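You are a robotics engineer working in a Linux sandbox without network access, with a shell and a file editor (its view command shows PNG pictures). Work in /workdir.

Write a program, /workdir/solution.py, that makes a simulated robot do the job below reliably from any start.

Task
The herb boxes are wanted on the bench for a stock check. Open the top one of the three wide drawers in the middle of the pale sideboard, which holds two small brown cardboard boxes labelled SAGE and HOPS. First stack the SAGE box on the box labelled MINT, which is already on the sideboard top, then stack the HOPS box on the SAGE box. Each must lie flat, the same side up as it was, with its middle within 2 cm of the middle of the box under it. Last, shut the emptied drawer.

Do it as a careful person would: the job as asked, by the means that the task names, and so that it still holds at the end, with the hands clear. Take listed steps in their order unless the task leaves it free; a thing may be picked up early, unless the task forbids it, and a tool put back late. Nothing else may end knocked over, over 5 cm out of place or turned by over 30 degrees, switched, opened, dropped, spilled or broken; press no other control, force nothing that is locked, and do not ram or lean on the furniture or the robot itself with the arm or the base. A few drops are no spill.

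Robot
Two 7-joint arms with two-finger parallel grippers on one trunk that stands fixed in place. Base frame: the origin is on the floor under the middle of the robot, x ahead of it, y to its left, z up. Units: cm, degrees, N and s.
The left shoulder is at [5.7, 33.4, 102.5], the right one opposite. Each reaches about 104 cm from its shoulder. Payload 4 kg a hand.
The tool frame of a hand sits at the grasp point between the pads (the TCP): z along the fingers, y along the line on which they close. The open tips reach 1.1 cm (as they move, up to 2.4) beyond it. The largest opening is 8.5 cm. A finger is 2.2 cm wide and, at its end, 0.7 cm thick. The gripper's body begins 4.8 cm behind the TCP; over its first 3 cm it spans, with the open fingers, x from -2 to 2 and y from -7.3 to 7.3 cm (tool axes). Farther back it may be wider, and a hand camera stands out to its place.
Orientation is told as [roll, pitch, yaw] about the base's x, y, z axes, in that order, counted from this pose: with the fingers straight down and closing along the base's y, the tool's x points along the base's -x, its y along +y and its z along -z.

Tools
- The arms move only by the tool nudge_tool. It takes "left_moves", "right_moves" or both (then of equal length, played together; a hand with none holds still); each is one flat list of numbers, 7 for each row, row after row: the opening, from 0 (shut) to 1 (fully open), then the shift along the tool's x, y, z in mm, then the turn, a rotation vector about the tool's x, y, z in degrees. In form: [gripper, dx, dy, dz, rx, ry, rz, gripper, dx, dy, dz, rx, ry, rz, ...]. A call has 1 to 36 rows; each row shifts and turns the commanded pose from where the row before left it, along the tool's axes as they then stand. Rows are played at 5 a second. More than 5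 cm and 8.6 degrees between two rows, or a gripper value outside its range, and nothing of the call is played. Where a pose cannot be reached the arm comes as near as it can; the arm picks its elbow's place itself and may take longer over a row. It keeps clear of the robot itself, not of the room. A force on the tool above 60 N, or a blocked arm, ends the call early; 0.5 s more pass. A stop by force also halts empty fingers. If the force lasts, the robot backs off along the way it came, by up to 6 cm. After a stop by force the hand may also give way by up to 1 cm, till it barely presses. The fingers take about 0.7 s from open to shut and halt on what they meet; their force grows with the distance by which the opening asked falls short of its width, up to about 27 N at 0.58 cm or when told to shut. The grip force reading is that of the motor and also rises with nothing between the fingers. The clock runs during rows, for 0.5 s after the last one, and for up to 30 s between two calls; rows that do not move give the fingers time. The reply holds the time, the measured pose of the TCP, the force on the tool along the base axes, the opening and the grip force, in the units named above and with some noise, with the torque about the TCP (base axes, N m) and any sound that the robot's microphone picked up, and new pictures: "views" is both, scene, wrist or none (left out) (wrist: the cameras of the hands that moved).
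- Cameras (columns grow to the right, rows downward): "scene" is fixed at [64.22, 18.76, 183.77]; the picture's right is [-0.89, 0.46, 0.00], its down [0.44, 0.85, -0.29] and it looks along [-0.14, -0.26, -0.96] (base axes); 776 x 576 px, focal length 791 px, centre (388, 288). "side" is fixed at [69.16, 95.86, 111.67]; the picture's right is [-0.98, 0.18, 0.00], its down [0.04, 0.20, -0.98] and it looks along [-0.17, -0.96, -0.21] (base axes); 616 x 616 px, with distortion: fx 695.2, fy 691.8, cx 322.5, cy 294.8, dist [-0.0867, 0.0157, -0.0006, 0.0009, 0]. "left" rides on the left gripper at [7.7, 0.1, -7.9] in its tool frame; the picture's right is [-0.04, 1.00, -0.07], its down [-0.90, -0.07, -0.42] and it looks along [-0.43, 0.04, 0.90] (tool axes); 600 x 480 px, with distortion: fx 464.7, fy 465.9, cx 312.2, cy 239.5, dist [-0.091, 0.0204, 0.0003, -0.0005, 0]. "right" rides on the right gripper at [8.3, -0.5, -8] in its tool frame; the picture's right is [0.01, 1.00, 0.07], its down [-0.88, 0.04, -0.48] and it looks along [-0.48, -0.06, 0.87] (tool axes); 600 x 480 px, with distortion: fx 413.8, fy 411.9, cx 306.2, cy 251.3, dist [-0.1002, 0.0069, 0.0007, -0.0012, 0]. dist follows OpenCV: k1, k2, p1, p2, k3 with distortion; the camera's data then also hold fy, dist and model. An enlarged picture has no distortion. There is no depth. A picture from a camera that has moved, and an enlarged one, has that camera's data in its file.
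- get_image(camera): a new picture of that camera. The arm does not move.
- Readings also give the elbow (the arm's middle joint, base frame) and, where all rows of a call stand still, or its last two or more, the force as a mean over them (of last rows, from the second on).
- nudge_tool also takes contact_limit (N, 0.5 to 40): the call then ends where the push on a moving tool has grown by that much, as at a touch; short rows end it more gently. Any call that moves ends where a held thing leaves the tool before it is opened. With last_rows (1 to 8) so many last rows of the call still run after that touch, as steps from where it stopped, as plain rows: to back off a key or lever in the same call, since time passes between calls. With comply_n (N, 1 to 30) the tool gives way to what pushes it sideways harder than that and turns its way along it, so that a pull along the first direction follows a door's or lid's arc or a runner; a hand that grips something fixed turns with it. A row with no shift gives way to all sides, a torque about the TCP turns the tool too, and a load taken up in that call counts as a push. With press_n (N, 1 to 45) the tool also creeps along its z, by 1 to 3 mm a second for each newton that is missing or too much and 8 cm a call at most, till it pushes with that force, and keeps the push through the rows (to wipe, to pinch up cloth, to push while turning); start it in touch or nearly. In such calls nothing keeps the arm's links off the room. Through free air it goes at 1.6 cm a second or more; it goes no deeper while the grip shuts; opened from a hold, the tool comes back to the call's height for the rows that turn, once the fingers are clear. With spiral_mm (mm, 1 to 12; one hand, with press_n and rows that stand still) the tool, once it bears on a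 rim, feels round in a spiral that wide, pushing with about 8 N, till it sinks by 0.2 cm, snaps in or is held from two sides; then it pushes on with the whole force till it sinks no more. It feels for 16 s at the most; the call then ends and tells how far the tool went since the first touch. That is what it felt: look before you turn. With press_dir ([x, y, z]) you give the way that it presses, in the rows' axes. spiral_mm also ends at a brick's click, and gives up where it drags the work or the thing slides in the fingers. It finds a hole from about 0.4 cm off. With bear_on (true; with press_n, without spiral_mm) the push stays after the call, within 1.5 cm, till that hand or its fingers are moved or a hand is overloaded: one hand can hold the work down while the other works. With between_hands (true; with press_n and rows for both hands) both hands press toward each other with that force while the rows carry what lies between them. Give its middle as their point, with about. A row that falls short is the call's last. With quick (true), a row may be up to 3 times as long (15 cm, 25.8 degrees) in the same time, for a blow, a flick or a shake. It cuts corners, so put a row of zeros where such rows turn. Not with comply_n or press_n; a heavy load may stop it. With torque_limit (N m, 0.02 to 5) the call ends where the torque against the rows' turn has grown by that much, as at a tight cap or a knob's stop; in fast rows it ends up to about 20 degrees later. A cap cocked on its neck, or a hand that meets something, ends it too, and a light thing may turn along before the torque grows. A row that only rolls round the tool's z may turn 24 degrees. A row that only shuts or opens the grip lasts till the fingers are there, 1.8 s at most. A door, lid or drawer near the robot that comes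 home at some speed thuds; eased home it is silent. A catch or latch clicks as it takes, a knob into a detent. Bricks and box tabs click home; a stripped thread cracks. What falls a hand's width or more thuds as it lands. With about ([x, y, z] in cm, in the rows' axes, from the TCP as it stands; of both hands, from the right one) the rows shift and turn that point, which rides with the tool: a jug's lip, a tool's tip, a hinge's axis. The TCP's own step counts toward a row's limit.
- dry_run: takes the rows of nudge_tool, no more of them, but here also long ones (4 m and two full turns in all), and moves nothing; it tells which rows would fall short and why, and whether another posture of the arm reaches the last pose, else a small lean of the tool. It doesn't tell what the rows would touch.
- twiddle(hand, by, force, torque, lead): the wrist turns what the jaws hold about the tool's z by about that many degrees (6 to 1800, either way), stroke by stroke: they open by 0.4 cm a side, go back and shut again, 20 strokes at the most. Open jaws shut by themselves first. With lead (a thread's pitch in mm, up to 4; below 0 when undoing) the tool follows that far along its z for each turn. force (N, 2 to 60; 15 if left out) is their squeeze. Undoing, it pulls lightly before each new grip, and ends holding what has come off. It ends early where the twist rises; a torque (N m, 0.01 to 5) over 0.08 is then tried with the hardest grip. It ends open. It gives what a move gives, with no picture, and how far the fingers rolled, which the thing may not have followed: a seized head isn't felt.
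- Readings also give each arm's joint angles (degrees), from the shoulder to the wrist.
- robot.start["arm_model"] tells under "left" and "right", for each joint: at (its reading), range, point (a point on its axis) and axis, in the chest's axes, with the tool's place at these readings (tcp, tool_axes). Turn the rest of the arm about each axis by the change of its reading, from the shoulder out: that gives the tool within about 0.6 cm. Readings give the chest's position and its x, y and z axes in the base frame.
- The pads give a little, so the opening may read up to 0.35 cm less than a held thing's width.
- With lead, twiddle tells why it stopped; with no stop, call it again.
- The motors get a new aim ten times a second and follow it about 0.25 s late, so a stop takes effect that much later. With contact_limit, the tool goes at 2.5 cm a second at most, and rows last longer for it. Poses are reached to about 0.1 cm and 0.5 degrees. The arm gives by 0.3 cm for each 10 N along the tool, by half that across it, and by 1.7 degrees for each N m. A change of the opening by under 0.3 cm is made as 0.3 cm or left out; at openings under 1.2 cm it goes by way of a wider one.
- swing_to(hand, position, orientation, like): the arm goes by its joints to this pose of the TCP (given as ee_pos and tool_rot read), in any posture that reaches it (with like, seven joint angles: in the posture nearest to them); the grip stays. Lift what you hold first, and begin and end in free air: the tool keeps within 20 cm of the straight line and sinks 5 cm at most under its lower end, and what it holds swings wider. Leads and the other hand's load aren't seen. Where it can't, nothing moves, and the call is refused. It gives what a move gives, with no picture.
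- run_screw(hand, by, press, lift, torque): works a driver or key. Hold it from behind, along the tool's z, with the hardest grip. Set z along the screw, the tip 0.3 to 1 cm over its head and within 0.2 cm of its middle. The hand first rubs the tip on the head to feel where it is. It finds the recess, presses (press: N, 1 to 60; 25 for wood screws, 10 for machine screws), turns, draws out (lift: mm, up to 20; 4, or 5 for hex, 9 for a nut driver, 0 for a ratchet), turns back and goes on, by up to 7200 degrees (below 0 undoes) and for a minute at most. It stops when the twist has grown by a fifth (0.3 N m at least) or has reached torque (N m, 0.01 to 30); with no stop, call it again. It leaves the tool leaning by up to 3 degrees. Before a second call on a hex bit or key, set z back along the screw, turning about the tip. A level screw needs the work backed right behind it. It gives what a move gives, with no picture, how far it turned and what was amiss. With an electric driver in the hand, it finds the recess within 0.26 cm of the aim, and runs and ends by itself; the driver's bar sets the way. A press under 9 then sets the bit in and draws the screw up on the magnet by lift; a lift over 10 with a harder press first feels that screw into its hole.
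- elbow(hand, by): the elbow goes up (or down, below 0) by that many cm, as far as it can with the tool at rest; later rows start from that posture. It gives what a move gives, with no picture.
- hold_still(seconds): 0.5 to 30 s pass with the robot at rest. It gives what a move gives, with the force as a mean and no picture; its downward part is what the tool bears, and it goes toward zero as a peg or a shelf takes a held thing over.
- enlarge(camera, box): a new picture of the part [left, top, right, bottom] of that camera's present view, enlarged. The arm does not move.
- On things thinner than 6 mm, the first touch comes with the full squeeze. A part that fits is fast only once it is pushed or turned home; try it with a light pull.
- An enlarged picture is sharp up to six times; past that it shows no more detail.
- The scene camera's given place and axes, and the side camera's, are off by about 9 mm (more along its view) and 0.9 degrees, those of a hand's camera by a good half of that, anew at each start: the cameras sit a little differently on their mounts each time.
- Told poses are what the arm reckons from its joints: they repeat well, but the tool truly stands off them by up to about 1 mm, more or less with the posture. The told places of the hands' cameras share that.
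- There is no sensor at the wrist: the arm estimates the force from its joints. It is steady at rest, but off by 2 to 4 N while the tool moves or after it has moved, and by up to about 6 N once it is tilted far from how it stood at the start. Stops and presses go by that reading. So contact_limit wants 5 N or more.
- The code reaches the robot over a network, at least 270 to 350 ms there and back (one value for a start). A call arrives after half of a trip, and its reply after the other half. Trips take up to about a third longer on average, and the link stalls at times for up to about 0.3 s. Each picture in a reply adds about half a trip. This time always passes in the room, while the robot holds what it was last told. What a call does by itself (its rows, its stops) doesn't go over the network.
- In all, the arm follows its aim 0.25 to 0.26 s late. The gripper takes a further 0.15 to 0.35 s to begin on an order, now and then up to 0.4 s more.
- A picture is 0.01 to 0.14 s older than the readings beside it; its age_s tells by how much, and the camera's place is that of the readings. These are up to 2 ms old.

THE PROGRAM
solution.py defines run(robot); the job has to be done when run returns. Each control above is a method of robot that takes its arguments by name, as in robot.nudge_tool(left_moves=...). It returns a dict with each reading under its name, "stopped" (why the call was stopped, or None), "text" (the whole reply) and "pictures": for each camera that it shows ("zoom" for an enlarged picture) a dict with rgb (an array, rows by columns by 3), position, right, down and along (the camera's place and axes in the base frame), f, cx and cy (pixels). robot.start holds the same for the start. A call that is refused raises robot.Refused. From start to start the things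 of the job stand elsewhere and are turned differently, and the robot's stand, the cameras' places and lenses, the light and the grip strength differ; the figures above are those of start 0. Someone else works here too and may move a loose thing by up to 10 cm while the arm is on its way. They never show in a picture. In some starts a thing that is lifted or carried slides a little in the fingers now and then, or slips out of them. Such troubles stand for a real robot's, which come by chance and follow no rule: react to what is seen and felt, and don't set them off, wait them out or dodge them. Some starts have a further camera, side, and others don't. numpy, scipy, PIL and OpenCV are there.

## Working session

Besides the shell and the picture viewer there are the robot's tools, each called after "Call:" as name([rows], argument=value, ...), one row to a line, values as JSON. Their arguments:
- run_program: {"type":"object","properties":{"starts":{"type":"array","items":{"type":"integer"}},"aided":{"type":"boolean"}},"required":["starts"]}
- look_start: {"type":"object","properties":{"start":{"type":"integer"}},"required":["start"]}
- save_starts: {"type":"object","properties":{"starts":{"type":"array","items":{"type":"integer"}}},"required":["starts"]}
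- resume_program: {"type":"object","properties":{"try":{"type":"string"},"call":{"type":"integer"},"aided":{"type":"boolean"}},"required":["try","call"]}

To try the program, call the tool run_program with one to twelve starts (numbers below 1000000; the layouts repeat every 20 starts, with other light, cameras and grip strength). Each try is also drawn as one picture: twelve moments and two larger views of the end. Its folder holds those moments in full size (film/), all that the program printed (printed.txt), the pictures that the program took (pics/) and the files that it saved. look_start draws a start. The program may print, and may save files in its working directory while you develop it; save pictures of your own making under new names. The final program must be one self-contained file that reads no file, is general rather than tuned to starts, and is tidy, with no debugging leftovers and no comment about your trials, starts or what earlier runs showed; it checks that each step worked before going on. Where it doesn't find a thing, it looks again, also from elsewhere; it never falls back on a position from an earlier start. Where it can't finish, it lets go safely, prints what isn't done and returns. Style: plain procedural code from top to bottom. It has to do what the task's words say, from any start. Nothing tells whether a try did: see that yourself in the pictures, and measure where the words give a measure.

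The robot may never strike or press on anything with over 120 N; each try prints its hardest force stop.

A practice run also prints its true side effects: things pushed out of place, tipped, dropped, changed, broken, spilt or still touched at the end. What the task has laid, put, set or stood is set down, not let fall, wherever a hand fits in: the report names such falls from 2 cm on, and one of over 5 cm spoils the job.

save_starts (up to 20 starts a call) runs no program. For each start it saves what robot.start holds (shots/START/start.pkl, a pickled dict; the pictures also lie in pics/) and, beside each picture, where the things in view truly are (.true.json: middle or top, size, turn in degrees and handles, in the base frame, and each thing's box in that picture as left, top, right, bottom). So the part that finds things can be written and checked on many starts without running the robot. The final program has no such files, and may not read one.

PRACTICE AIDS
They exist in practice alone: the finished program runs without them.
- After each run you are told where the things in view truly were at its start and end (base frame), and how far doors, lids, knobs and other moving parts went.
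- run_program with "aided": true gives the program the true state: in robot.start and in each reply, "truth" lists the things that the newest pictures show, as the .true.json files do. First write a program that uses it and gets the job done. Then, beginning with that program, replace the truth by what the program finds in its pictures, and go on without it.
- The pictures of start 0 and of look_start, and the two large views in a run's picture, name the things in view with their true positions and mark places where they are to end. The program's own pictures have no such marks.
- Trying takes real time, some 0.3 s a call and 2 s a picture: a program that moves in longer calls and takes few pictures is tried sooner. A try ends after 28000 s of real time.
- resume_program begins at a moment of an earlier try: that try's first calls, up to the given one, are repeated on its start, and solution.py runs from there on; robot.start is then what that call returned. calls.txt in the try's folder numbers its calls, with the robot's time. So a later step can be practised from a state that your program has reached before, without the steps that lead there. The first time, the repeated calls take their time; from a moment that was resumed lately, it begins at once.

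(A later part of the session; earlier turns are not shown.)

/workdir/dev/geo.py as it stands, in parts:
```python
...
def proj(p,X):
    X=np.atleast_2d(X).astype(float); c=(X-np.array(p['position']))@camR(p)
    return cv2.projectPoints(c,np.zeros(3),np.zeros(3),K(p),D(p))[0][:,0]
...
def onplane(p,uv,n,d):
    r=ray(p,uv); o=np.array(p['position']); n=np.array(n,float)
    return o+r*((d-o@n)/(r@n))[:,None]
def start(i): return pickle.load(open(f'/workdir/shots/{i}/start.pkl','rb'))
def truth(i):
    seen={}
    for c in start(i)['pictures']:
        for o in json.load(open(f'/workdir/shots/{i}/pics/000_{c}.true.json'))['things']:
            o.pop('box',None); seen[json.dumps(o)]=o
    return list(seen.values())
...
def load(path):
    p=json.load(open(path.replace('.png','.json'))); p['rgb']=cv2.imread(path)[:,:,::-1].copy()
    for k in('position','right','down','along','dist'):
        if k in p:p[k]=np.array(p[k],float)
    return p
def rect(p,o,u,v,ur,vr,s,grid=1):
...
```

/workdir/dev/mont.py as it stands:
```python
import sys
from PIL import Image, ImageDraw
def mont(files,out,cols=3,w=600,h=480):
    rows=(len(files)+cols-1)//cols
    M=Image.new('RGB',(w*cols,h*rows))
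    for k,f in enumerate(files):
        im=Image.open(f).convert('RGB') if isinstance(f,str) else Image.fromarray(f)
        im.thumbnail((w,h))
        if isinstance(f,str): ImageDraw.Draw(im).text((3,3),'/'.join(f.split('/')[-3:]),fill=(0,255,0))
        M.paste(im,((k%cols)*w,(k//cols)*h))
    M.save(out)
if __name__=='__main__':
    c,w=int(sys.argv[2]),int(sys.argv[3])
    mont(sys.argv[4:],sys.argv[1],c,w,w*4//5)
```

```bash
cd /workdir/runs; ls 004_start1; cat 004_start1/log.txt | grep -v -e '^left_' -e '^right_' | cut -c1-250; grep -e comply -e contact -e '#' -e cpu 004_start5/log.txt 004_start18/log.txt | cut -c1-330;  python3 /workdir/dev/mont.py /workdir/pics/a.png 6 320 $(ls 004_start{1,5,18}/pics/*.png | grep -v 000_)
```

```text
calls.txt
film
film.png
log.pkl
log.txt
pics
printed.txt
solution.py
0  start {} [5.44, ([62.8, 0.5, 62.7], -129.0, 0), ([64.2, -2.0, 87.2], -120.0, 0), ([74.0, -15.5, 62.7], 56.0, 0)]
1 swing swing_to left  t 5.0 [41.5, 27.43, 115.24] [-0.2, 70.1, 132.1] F [-1.2, -1.7, -1.9] w 8.5 0.0 q [-44  -4   1 130 -72  81 126] ('like', array([-45,  -4,   0, 130, -72,  80, 125]))  
2  get_image {'camera': 'left'} [5.44, ([62.8, 0.5, 62.7], -129.0, 0), ([64.2, -2.0, 87.2], -120.0, 0), ([74.0, -15.5, 62.7], 56.0, 0)]
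3 swing swing_to right  t 10.5 [46.74, -3.41, 112.18] [0.1, -11.9, 2.1] F [-0.5, -0.1, -0.8] w 8.5 0.2 q [ 40  19   0  71   7  81 141] ('like', array([ 41,  19,   0,  71,   7,  81, 141]))  
4  get_image {'camera': 'right'} [5.44, ([62.8, 0.5, 62.7], -129.0, 0), ([64.2, -2.0, 87.2], -120.0, 0), ([74.0, -15.5, 62.7], 56.0, 0)]
5 swing swing_to right  t 18.2 [37.5, -6.8, 84.28] [-0.1, -40.3, 2.1] F [0.0, 0.0, -0.2] w 8.5 0.1 q [ 65  31   0 137 102  36  18] ('like', array([ 65,  30,   0, 137, 102,  36,  19]))  
6  get_image {'camera': 'right'} [5.44, ([62.8, 0.5, 62.7], -129.0, 0), ([64.2, -2.0, 87.2], -120.0, 0), ([74.0, -15.5, 62.7], 56.0, 0)]
7 glide nudge_tool right  t 20.8 [45.24, -6.38, 75.05] [0.2, -39.6, 2.3] F [-0.3, -0.4, 1.6] w 8.5 0.0 q [ 52  49  -1 130 128  40   2]   
8  get_image {'camera': 'right'} [5.44, ([62.8, 0.5, 62.7], -129.0, 0), ([64.2, -2.0, 87.2], -120.0, 0), ([74.0, -15.5, 62.7], 56.0, 0)]
9 glide nudge_tool right {'contact_limit': 10} t 24.4 [49.13, -6.33, 70.51] [-0.4, -39.8, 2.7] F [-0.7, 0.3, 2.2] w 8.5 0.0 q [ 48  56   0 124 134  40   0]   
10 grip nudge_tool right  t 26.7 [49.04, -6.29, 70.46] [0.0, -40.2, 2.5] F [0.6, 2.6, 0.3] w 3.39 29.0 q [ 48  57  -1 124 135  41   0]   
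11 glide nudge_tool right {'comply_n': 6} t 30.1 [34.31, -6.8, 70.46] [1.2, -41.2, 0.5] F [11.4, 8.5, 0.7] w 3.39 28.9 q [ 63  61 -12 138 122  59 -16]   
   # clock: 30.1
right joints allow a turn about the tool's z of: [190.0, -170.0]
chest position: [0.04, 0.01, 102.45]
chest axes: [[1.0, 0.0, -0.0003], [0.0, 1.0, -0.0001], [0.0003, 0.0001, 1.0]]
12 grip nudge_tool right  t 32.4 [34.31, -6.79, 70.47] [1.2, -41.1, 0.6] F [1.3, 0.6, 0.6] w 6.08 0.0 q [ 63  61 -12 138 122  59 -16]   
   # [-20.54   0.12   0.27]
13 glide nudge_tool right  t 33.6 [29.84, -7.33, 75.14] [1.1, -40.6, 0.2] F [2.0, 0.7, -1.0] w 6.08 0.1 q [ 69  52 -16 142 110  57 -14]   
14  get_image {'camera': 'right'} [20.15, ([48.1, 0.0, 62.7], -129.0, 0), ([64.2, -2.0, 87.2], -120.0, 0), ([59.3, -16.1, 62.7], 56.0, 0)]
15 glide nudge_tool right  t 37.0 [32.61, -6.9, 92.21] [-0.3, -15.0, 2.2] F [0.6, 1.6, 0.0] w 6.08 0.0 q [ 13  20 -52 120  40  48  92]   
16 grip nudge_tool right  t 39.0 [32.6, -6.91, 92.2] [-0.5, -15.1, 2.3] F [1.1, 0.3, -0.2] w 0.0 22.4 q [ 13  20 -52 120  40  48  92]   
17 swing swing_to right  t 42.7 [41.65, -6.58, 90.23] [-0.2, 0.2, 2.0] F [-0.9, -1.0, 0.8] w 0.0 22.5 q [ 34  27  -3  99   2  54 144] ('like', array([ 36,  27,   0,  99,   0,  53, 146]))  
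18 glide nudge_tool right {'contact_limit': 10} t 46.7 [41.67, -6.59, 82.47] [0.0, -0.3, 2.5] F [0.4, -1.1, 0.2] w 0.0 22.5 q [ 34  34  -4 105   4  41 143]   
19 glide nudge_tool right  t 51.4 [27.39, -7.19, 82.56] [0.3, -0.3, 2.1] F [11.2, -0.5, 0.1] w 0.0 18.9 q [ 48  25  -3 125   3  30 129]   
20 glide nudge_tool right  t 53.1 [28.79, -7.2, 92.67] [0.2, 0.0, 2.3] F [0.8, 0.0, 0.4] w 0.0 22.3 q [ 45  14  -4 115   1  51 133]   
21 grip nudge_tool right  t 55.2 [28.78, -7.21, 92.59] [0.1, 0.1, 2.3] F [0.4, 0.3, 0.8] w 8.5 0.0 q [ 45  14  -4 115   1  51 133]   
22 swing swing_to right  t 57.0 [36.54, -6.82, 94.18] [0.0, 8.3, 2.3] F [-0.2, -0.3, 0.1] w 8.5 0.0 q [ 34  24  -3  97  -4  66 146] ('like', array([ 37,  23,   0,  98,  -5,  66, 148]))  
23  get_image {'camera': 'right'} [32.81, ([35.4, -0.5, 62.7], -129.0, 0), ([64.2, -2.0, 87.2], -120.0, 0), ([46.6, -16.5, 62.7], 56.0, 0)]
24  enlarge {'camera': 'right', 'box': [254, 47, 416, 209]} [32.81, ([35.4, -0.5, 62.7], -129.0, 0), ([64.2, -2.0, 87.2], -120.0, 0), ([46.6, -16.5, 62.7], 56.0, 0)]
25  enlarge {'camera': 'right', 'box': [74, 164, 227, 317]} [32.81, ([35.4, -0.5, 62.7], -129.0, 0), ([64.2, -2.0, 87.2], -120.0, 0), ([46.6, -16.5, 62.7], 56.0, 0)]
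26  get_image {'camera': 'left'} [32.81, ([35.4, -0.5, 62.7], -129.0, 0), ([64.2, -2.0, 87.2], -120.0, 0), ([46.6, -16.5, 62.7], 56.0, 0)]
27  enlarge {'camera': 'left', 'box': [287, 196, 399, 307]} [32.81, ([35.4, -0.5, 62.7], -129.0, 0), ([64.2, -2.0, 87.2], -120.0, 0), ([46.6, -16.5, 62.7], 56.0, 0)]
28 grip nudge_tool right  t 61.4 [36.5, -6.82, 94.21] [0.0, 8.1, 2.3] F [-0.3, -0.3, 0.2] w 0.0 20.7 q [ 34  24  -3  97  -4  66 146]   
29 swing swing_to right  t 66.5 [19.34, -7.5, 92.2] [0.1, -24.8, 2.3] F [0.7, 0.6, -0.3] w 0.0 21.9 q [ 84   6  -5 133  37  45  65] ('like', array([ 89,   6,   0, 133,  37,  45,  65]))  
30 glide nudge_tool right  t 68.3 [19.34, -7.56, 80.13] [-0.1, -25.2, 2.2] F [0.1, 0.6, -0.2] w 0.0 21.2 q [ 98  29  12 143  72  21  24]   
31 glide nudge_tool right  t 74.7 [51.34, -6.32, 79.35] [0.0, -39.6, 2.3] F [-10.3, -1.5, 5.5] w 0.0 18.6 q [ 58  43  17 123 132  21   5]   
32 glide nudge_tool right {'contact_limit': 12} t 78.8 [54.88, -6.15, 79.26] [-0.1, -40.0, 2.1] F [-1.7, -0.9, 1.2] w 0.0 18.7 q [ 56  45  19 118 133  17   6]  ('STOP', "stopped in row 16 (right hand): the force on the tool changed by as much as was 
33 glide nudge_tool right  t 80.8 [42.82, -6.51, 86.14] [0.3, -40.4, 2.5] F [0.2, 0.0, 1.2] w 0.0 20.9 q [ 81  31  33 133 112  16  17]   
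34  get_image {'camera': 'right'} [-0.0, ([68.2, 0.7, 62.7], -129.0, 0), ([64.2, -2.0, 87.2], -120.0, 0), ([79.4, -15.3, 62.7], 56.0, 0)]
cpu 0.3434308
004_start5/log.txt:9 glide nudge_tool left {'contact_limit': 10} t 20.4 [63.3, 9.42, 72.06] [-0.1, -39.8, 5.7] F [-1.4, -1.2, 4.8] w 8.51 0.0 q [ 34  57  -1 104 118  28  27]   
004_start5/log.txt:11 glide nudge_tool left {'comply_n': 6} t 28.5 [34.74, 6.58, 72.06] [1.8, -41.1, 4.3] F [13.6, 6.5, 3.0] w 3.4 38.7 q [ 60  58 -18 132 106  58  -4]   
004_start5/log.txt:   # clock: 28.5
004_start5/log.txt:   # [-32.61   0.02   0.25]
004_start5/log.txt:18 glide nudge_tool left {'contact_limit': 10} t 44.9 [42.13, 7.28, 84.11] [-0.3, 0.1, 5.3] F [-0.5, 0.2, 1.6] w 0.0 29.8 q [ 34  33  -1 104   1  43 139]   
004_start5/log.txt:32 glide nudge_tool left {'contact_limit': 12} t 74.4 [67.23, 9.78, 80.89] [-0.4, -40.0, 5.7] F [-5.6, -2.3, 4.3] w 0.0 31.4 q [ 46  49  23 100  78   8  64]  ('STOP', "stopped in row 16 (left hand): the force on the tool changed by as much as was asked; the commanded pose now lies on the row's line, as far alo
004_start5/log.txt:cpu 0.34495721
004_start18/log.txt:8 glide nudge_tool right {'contact_limit': 10} t 17.2 [72.25, -0.15, 70.8] [0.1, -40.3, -0.1] F [2.9, -0.6, 3.1] w 8.53 0.1 q [37 66  3 79 85 20 65]   
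004_start18/log.txt:10 glide nudge_tool right {'comply_n': 6} t 26.1 [39.4, -0.26, 70.91] [4.4, -42.8, -2.5] F [20.5, 2.4, 1.5] w 3.4 25.5 q [ 58  59 -13 125 117  55  -2]   
004_start18/log.txt:   # clock: 26.1
004_start18/log.txt:   # [-33.21  -0.16   0.31]
004_start18/log.txt:17 glide nudge_tool right {'contact_limit': 10} t 42.5 [46.76, -0.12, 82.87] [0.1, -0.1, -0.2] F [1.3, 1.0, 2.7] w 0.0 20.9 q [ 36  42  -4  88   3  50 138]   
004_start18/log.txt:31 glide nudge_tool right {'contact_limit': 12} t 71.4 [72.58, 0.02, 79.76] [-0.4, -40.1, 0.4] F [-0.5, -1.1, 5.7] w 0.0 17.5 q [40 56  9 79 55 20 95]  ('STOP', "stopped in row 16 (right hand): the force on the tool changed by as much as was asked; the commanded pose now lies on the row's line, as far along a
004_start18/log.txt:cpu 0.33632366999999996
```

View /workdir/pics/a.png

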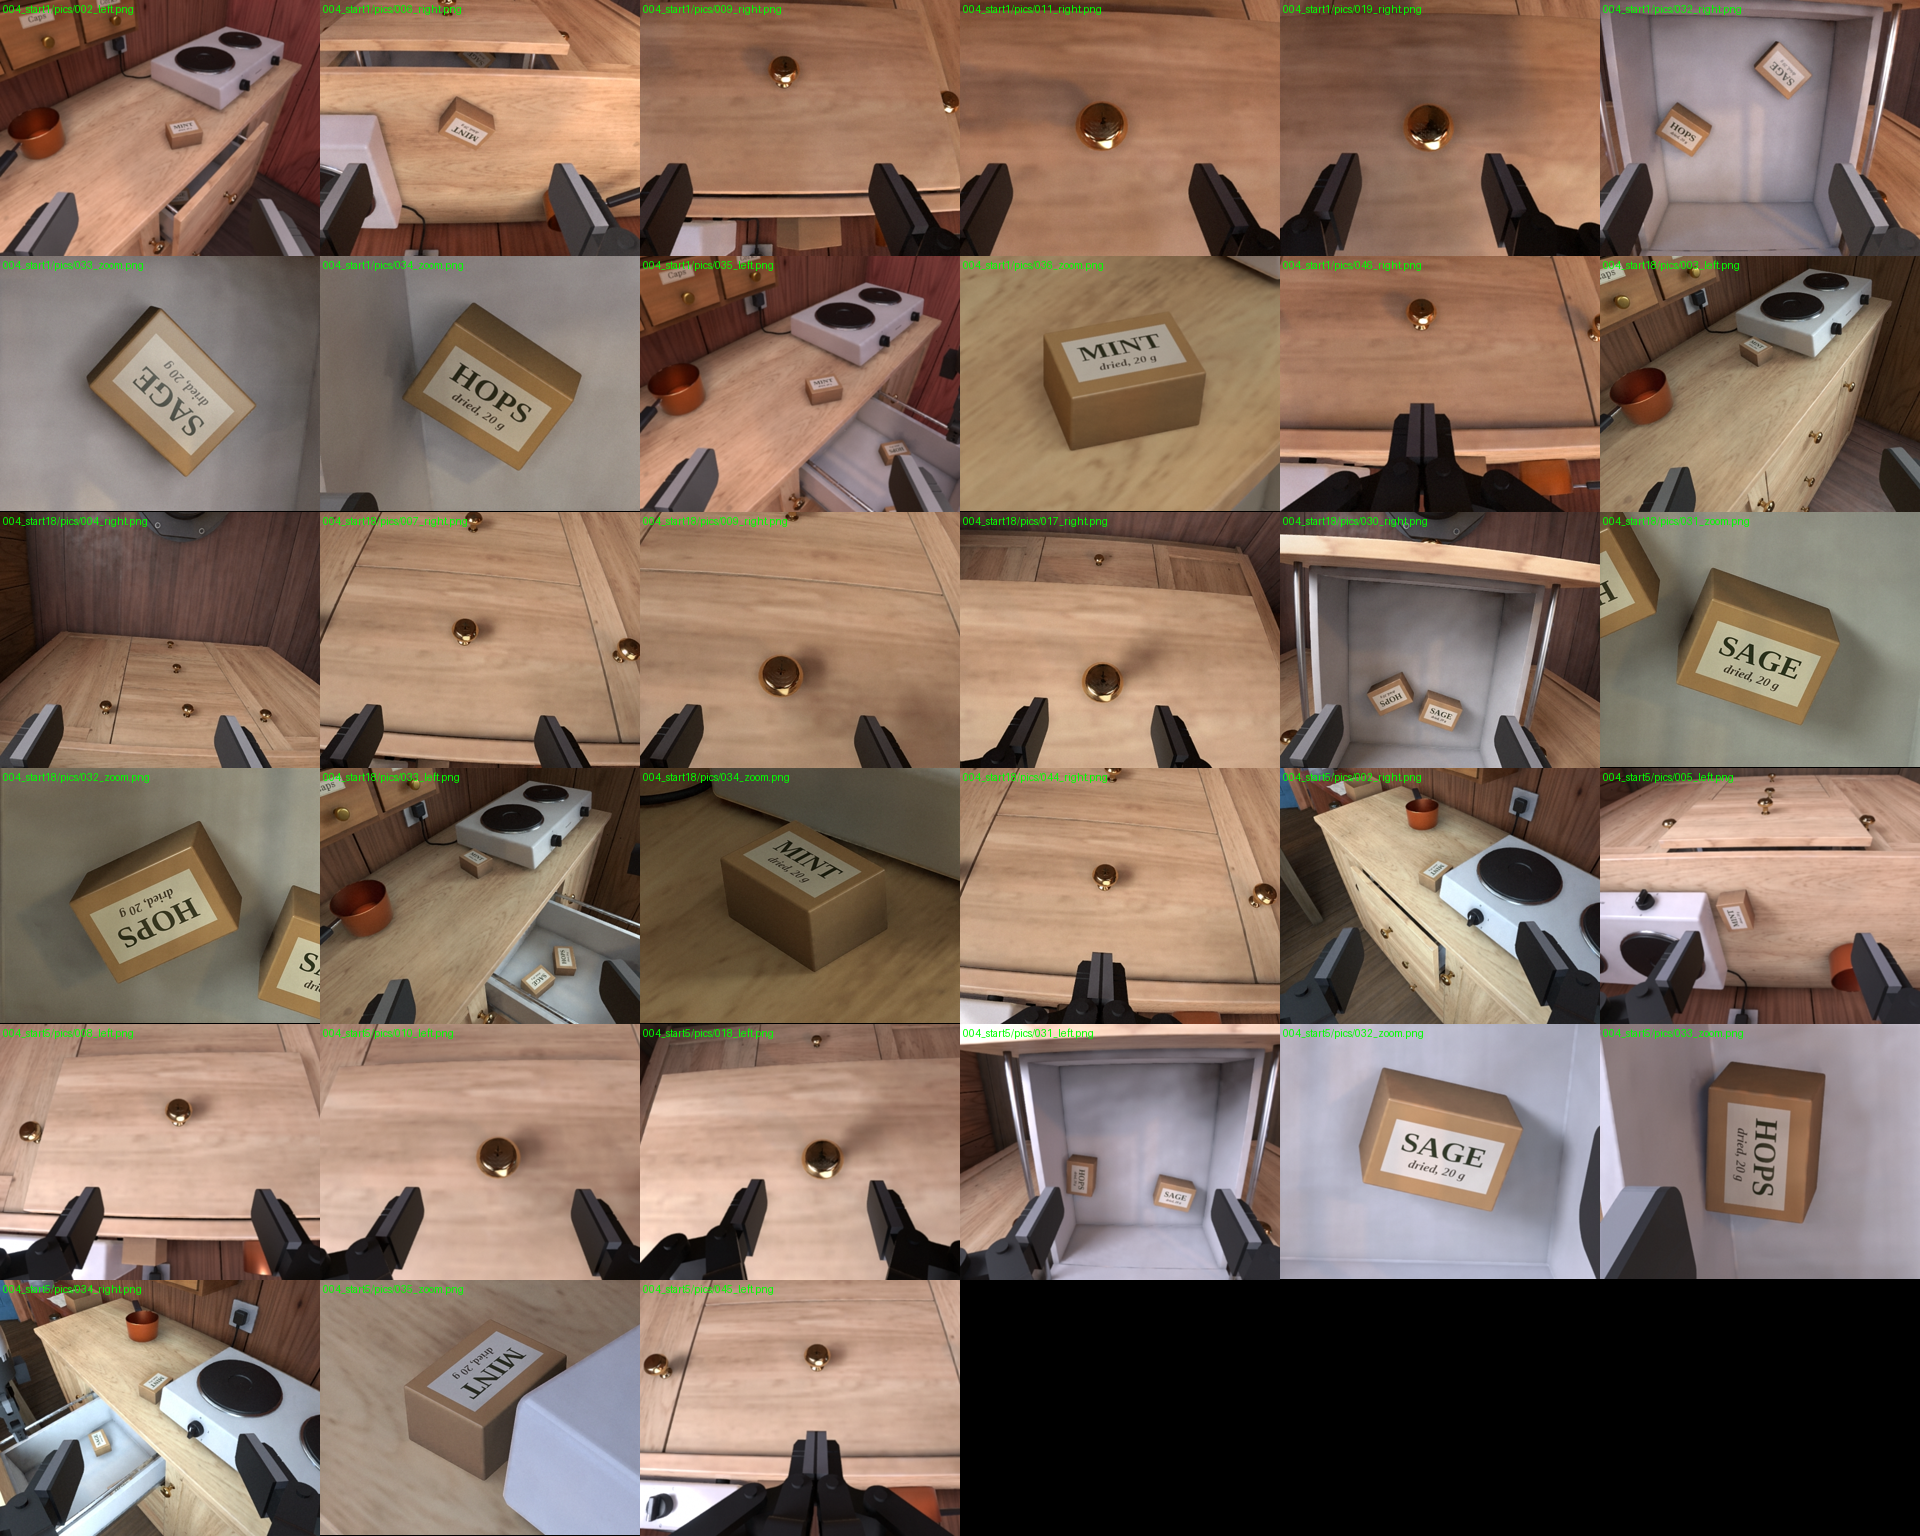

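```bash
cd /workdir; cat runs/004_start1/pics/033_zoom.json; echo; cat runs/004_start1/pics/032_right.json; echo; grep STOP runs/004_start1/log.txt; cat > dev/lab.py <<'E'
import sys; sys.path.insert(0,'dev')
from geo import *
from PIL import Image
np.set_printoptions(precision=2,suppress=True)
out=[]
for f,z in [('1/pics/033',64.7),('1/pics/034',64.7),('1/pics/036',89.2),('18/pics/031',65.1),('18/pics/032',65.1),('18/pics/034',89.6),('5/pics/032',66.3),('5/pics/033',66.3),('5/pics/035',90.8)]:
    p=load(f'runs/004_start{f}_zoom.png'); im=p['rgb'].astype(float)+1
    ch=cv2.GaussianBlur(np.log(im[...,0]/im[...,2]),(0,0),0.7)
    best=None
    for th in np.arange(0.1,1.0,0.03):
        cs,_=cv2.findContours((ch<th).astype(np.uint8),cv2.RETR_LIST,cv2.CHAIN_APPROX_NONE)
        for c in cs:
            if len(c)<200: continue
            X=onplane(p,c[:,0],[0,0,1],z)[:,:2].astype(np.float32)
            (cx,cy),(w,h),a=cv2.minAreaRect(X)
            if w<h: w,h,a=h,w,a+90
            if 5<w<6.3 and 2.8<h<4:
                q=cv2.contourArea(X)/(w*h)
                if best is None or q>best[0]: best=(q,cx,cy,w,h,a)
    print(f,im.shape,np.array(best))
    if best is None: continue
    q,cx,cy,w,h,a=best;a=np.radians(a)
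    out.append(rect(p,[cx,cy,z],[np.cos(a),np.sin(a),0],[np.sin(a),-np.cos(a),0],(-5,5),(-4,4),50,1))
while len(out)<9: out.append(out[0]*0)
Image.fromarray(np.vstack([np.hstack(out[i:i+3]) for i in(0,3,6)])).save('pics/a.png')
E
python3 dev/lab.py; fc-list | head
```

```text
{"position": [30.11, -6.54, 102.86], "right": [-0.0691, 0.9962, 0.0533], "down": [0.9377, 0.0466, 0.3443], "along": [0.3405, 0.0737, -0.9374], "f": 1332.0, "cx": 181.3, "cy": 533.8, "age_s": 0.047}
{"position": [30.13, -6.53, 102.85], "right": [-0.0692, 0.9962, 0.0533], "down": [0.9379, 0.0468, 0.3437], "along": [0.3399, 0.0737, -0.9376], "f": 462.8, "cx": 295.0, "cy": 228.2, "fy": 463.6, "dist": [-0.1086, 0.0251, 0.0006, -0.0005, 0], "model": "radial", "age_s": 0.022}
32 glide nudge_tool right {'contact_limit': 12} t 78.8 [54.88, -6.15, 79.26] [-0.1, -40.0, 2.1] F [-1.7, -0.9, 1.2] w 0.0 18.7 q [ 56  45  19 118 133  17   6]  ('STOP', "stopped in row 16 (right hand): the force on the tool changed by as much as was asked; the commanded pose now lies on the row's line, as far along as the tool got") {'heard': 'click', 'stopped in row 16 (right hand)': "the force on the tool changed by as much as was asked; the commanded pose now lies on the row's line, as far along as the tool got"}
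1/pics/033 (479, 600, 3) [ 0.98 35.51  0.03  6.02  3.3  50.91]
1/pics/034 (479, 600, 3) [  0.98  46.74 -15.98   6.01   3.32  55.91]
1/pics/036 (479, 600, 3) [ 0.98 64.42 -2.32  6.    3.34 59.64]
18/pics/031 (479, 600, 3) [ 0.98 70.11  4.17  6.    3.33 73.14]
18/pics/032 (479, 600, 3) [  0.99  67.03  -6.05   6.02   3.33 120.45]
18/pics/034 (479, 600, 3) [  0.98  95.17  -4.9    6.12   3.32 168.2 ]
5/pics/032 (479, 600, 3) [ 0.98 63.24 16.8   5.99  3.33 82.4 ]
5/pics/033 (479, 600, 3) [  0.98  61.37  -2.68   6.02   3.33 178.05]
5/pics/035 (479, 600, 3) [ 0.98 81.    6.25  6.07  3.35 15.89]bash: fc-list: command not found
```

View /workdir/pics/a.png

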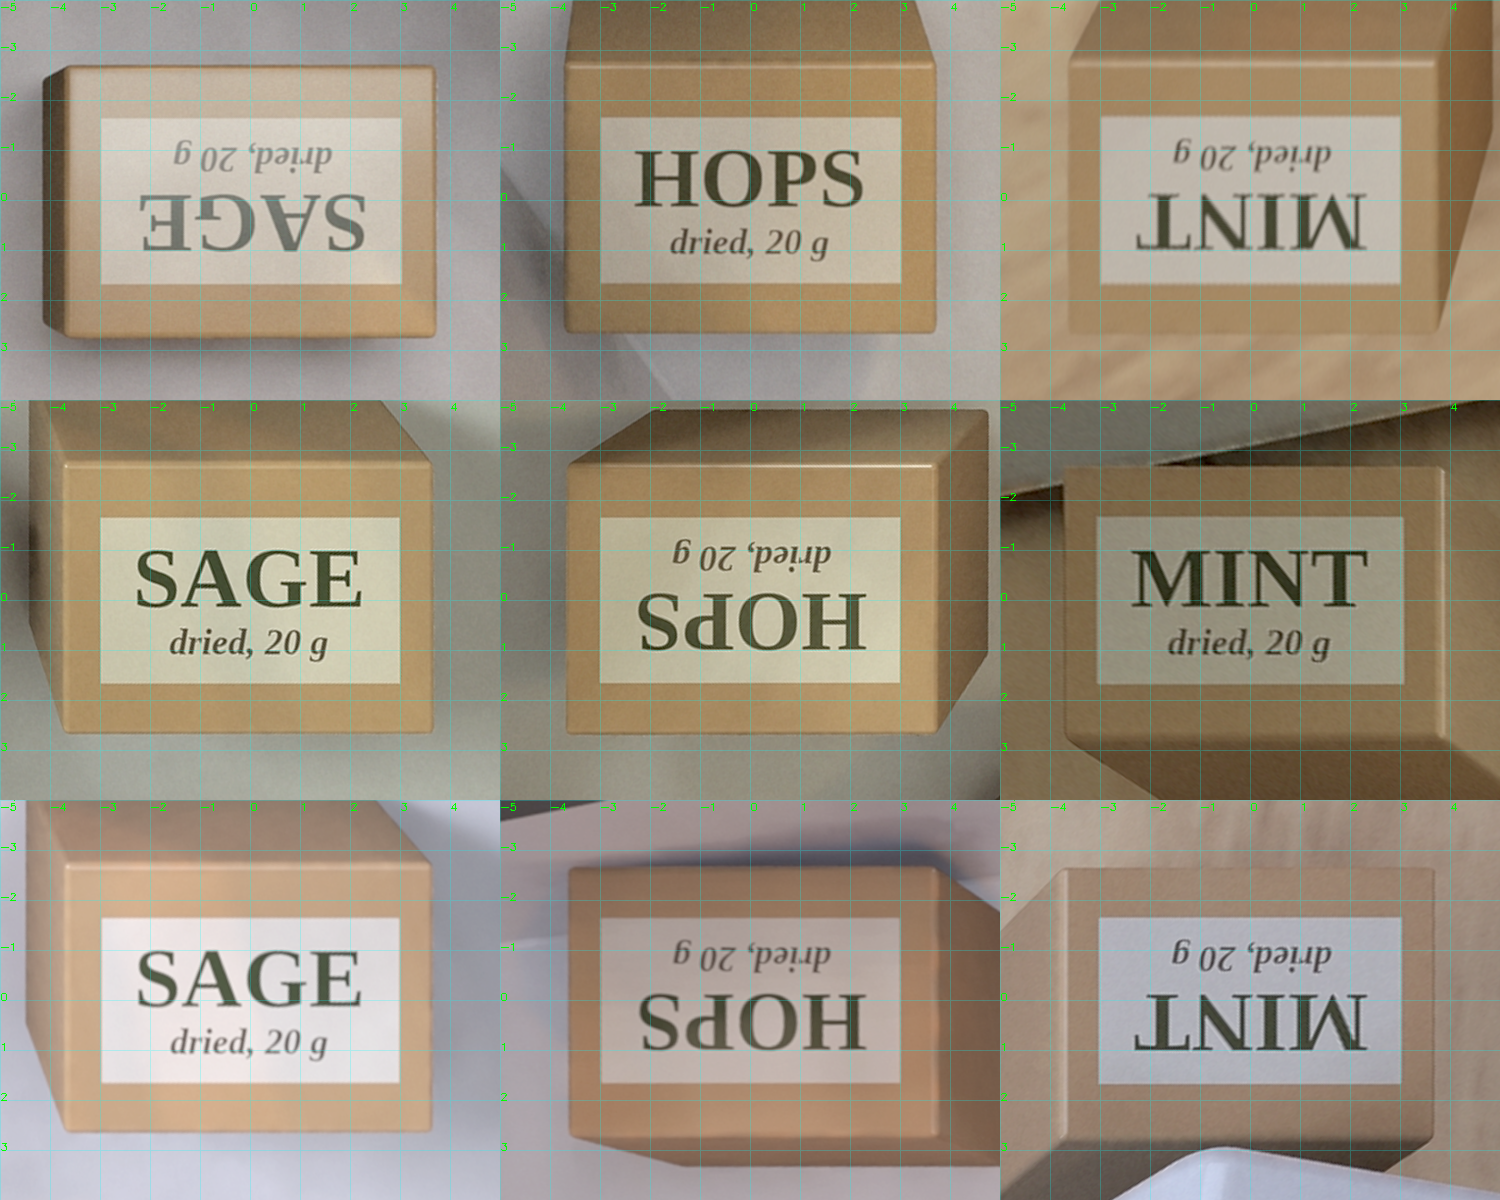

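```bash
cd /workdir; cat > dev/mktpl.py <<'E'
import sys; sys.path.insert(0,'dev')
from geo import *
def get(f,z,cx,cy,w,h,a):
    p=load(f'runs/004_start{f}_zoom.png');a=np.radians(a)
    im=rect(p,[cx,cy,z],np.array([np.cos(a),np.sin(a),0])*w/6.0,np.array([np.sin(a),-np.cos(a),0])*h/3.32,(-2.995,3),(-1.595,1.6),100,0)
    g=(im[...,:2].mean(2)/255.)**(1/.7)
    bg=cv2.blur(cv2.morphologyEx(cv2.blur(g,(5,5)),cv2.MORPH_CLOSE,np.ones((45,45))),(31,31))
    k=1-g/bg; k=np.clip((k-.03)/(np.percentile(k,97)-.03),0,1)
    return cv2.resize(k,(60,32),interpolation=cv2.INTER_AREA)
T=dict(SAGE=get('18/pics/031',65.1,70.11,4.17,6.,3.33,73.14),HOPS=get('1/pics/034',64.7,46.74,-15.98,6.01,3.32,55.91),MINT=get('1/pics/036',89.2,64.42,-2.32,6.,3.34,239.64))
art=lambda k:["".join(".:+#"[int(round(v*3))] for v in r) for r in k]
print('LETTERING = {')
for n,k in T.items():
    print(f'    "{n}": """'); print("\n".join('        '+r for r in art(k[6:18,6:54]))+'""",')
print('}')
print('SMALL_PRINT = """'); print("\n".join('        '+r for r in art((sum(T.values())/3)[21:29,14:46]))+'"""')
E
python3 dev/mktpl.py > dev/tpl.txt; cat dev/tpl.txt
cat > dev/kn.py <<'E'
import sys; sys.path.insert(0,'dev')
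from geo import *
from PIL import Image
rows=[]
for i in range(0,40,2):
    s=start(i);d=[o for o in truth(i) if 'top side' in o['name']][0];r=[]
    for c in('left','right'):
        p=s['pictures'][c];uv=proj(p,d['handles'][0])[0]
        im=cv2.GaussianBlur(p['rgb'],(0,0),0.7)
        L=np.log(im+8.)-np.log(cv2.medianBlur(p['rgb'],61)+8.)
        k=np.clip((np.abs(L).max(2)-.25)/.4,0,1)
        k2=np.clip(((L[...,0]-L[...,2]))/.4,0,1)
        for a in(p['rgb'],np.dstack([k*255]*3).astype(np.uint8),np.dstack([np.maximum(k,k2)*255]*3).astype(np.uint8)):
            r.append(cv2.resize(cv2.getRectSubPix(a,(60,60),tuple(uv)),(150,150)))
    rows.append(np.hstack(r))
Image.fromarray(np.hstack([np.vstack(rows[:7]),np.vstack(rows[7:14])])).save('pics/a.png')
E
python3 dev/kn.py
```

```text
LETTERING = {
    "SAGE": """
        ..:+++++:.....:##:........:++++++:..+++++++++:..
        ..#+...+:.....+##+......:##:...:++...+##..::+:..
        .:#:...::.....+:##:.....##+......+...+##....::..
        .:#+.........:+.##+....:##:......:...+##........
        .:###+:......+:.+##....+##...........+##...+....
        ..:#####:...:+..:##:...+##...........+##+++#....
        ....:+###...++:::##+...+##....+++++..+##..:+....
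        ......:##:..#+++++##:..+##.....+##...+##...:....
        .+:....+#:.:+....:##+..:##:....+##...+##.....+..
        .+:....+#..+:.....###...+##....+##...+##.....#..
        .+#+::+#:.:#::...:+##+...:##:::+#+..:+##+++++#..
        ...::::...:::....:::::.....:::::....::::::::::..""",
    "HOPS": """
        .+++++:.:++++:...:+++++:...:+++++++:....+++++:..
        ..+##....:##....+#:...:#+....##:.:##:..#+...:+..
        ..+##....:##...+#+.....+#+...##:..+##.:#:....+..
        ..+##....:##...##+.....+##...##:..+##.:##:......
        ..+##....:##..:##:.....:##:..##:..+##..###+:....
        ..+##++++###..:##:.....:##:..##:.:##:..:#####:..
        ..+##....:##..:##:.....:##:..###+++:.....:+###..
        ..+##....:##...##+.....:##...##:............+#:.
        ..+##....:##...+#+.....+#+...##:......::....:#:.
        ..+##....:##...:##:...:##:...##:......:+....+#..
        .:+##:..:+##+:..:+#:::#+:...:##+:.....:#+::++:..
        .:::::..:::::......:::......:::::.......::::....""",
    "MINT": """
        .:+++:.....:+++:.::+++:.:++:...::+:.++++++++++:.
        ..+##+.....+##+...:##:...###:....+..+:..+#+..:+.
        ..++##:...:++#+...:##....++##:...+..+...+#+...+.
        ..+:+#+...+:+#+...:##....+.+#+...+......+#+.....
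        ..+::##..:+.+#+...:##....+.:##+..+......+#+.....
        ..+:.##:.+:.+#+...:##....+..:##:.+......+#+.....
        ..+:.+#+:+..+#+...:##....+...+##:+......+#+.....
        ..+:.:##+:..+#+...:##:...+....+##+......+#+.....
        ..+:..+##...+#+...:##:...+.....+#+......+#+.....
        ..+:..:#+...+#+...:##....+.....:#+......+#+.....
        .:+::..+:..:##+:.:+##::.:+:.....:+.....:##+:....
        .:::.......:::::..::::..:::............:::::....""",
}
SMALL_PRINT = """
        ..:....:......:.................
        ..::...:......+.....:+:::+......
        .:+:::::.::..:+......+:+.+...::.
        +.+.+.:+:++:+.+.....::.+.+..::+:
        +.+.+.:+::.:+:+:...::..+.:..+.+.
        :::::.::.::.:::::..+::.::...::+.
        ...............:............:::.
        ................................"""
```

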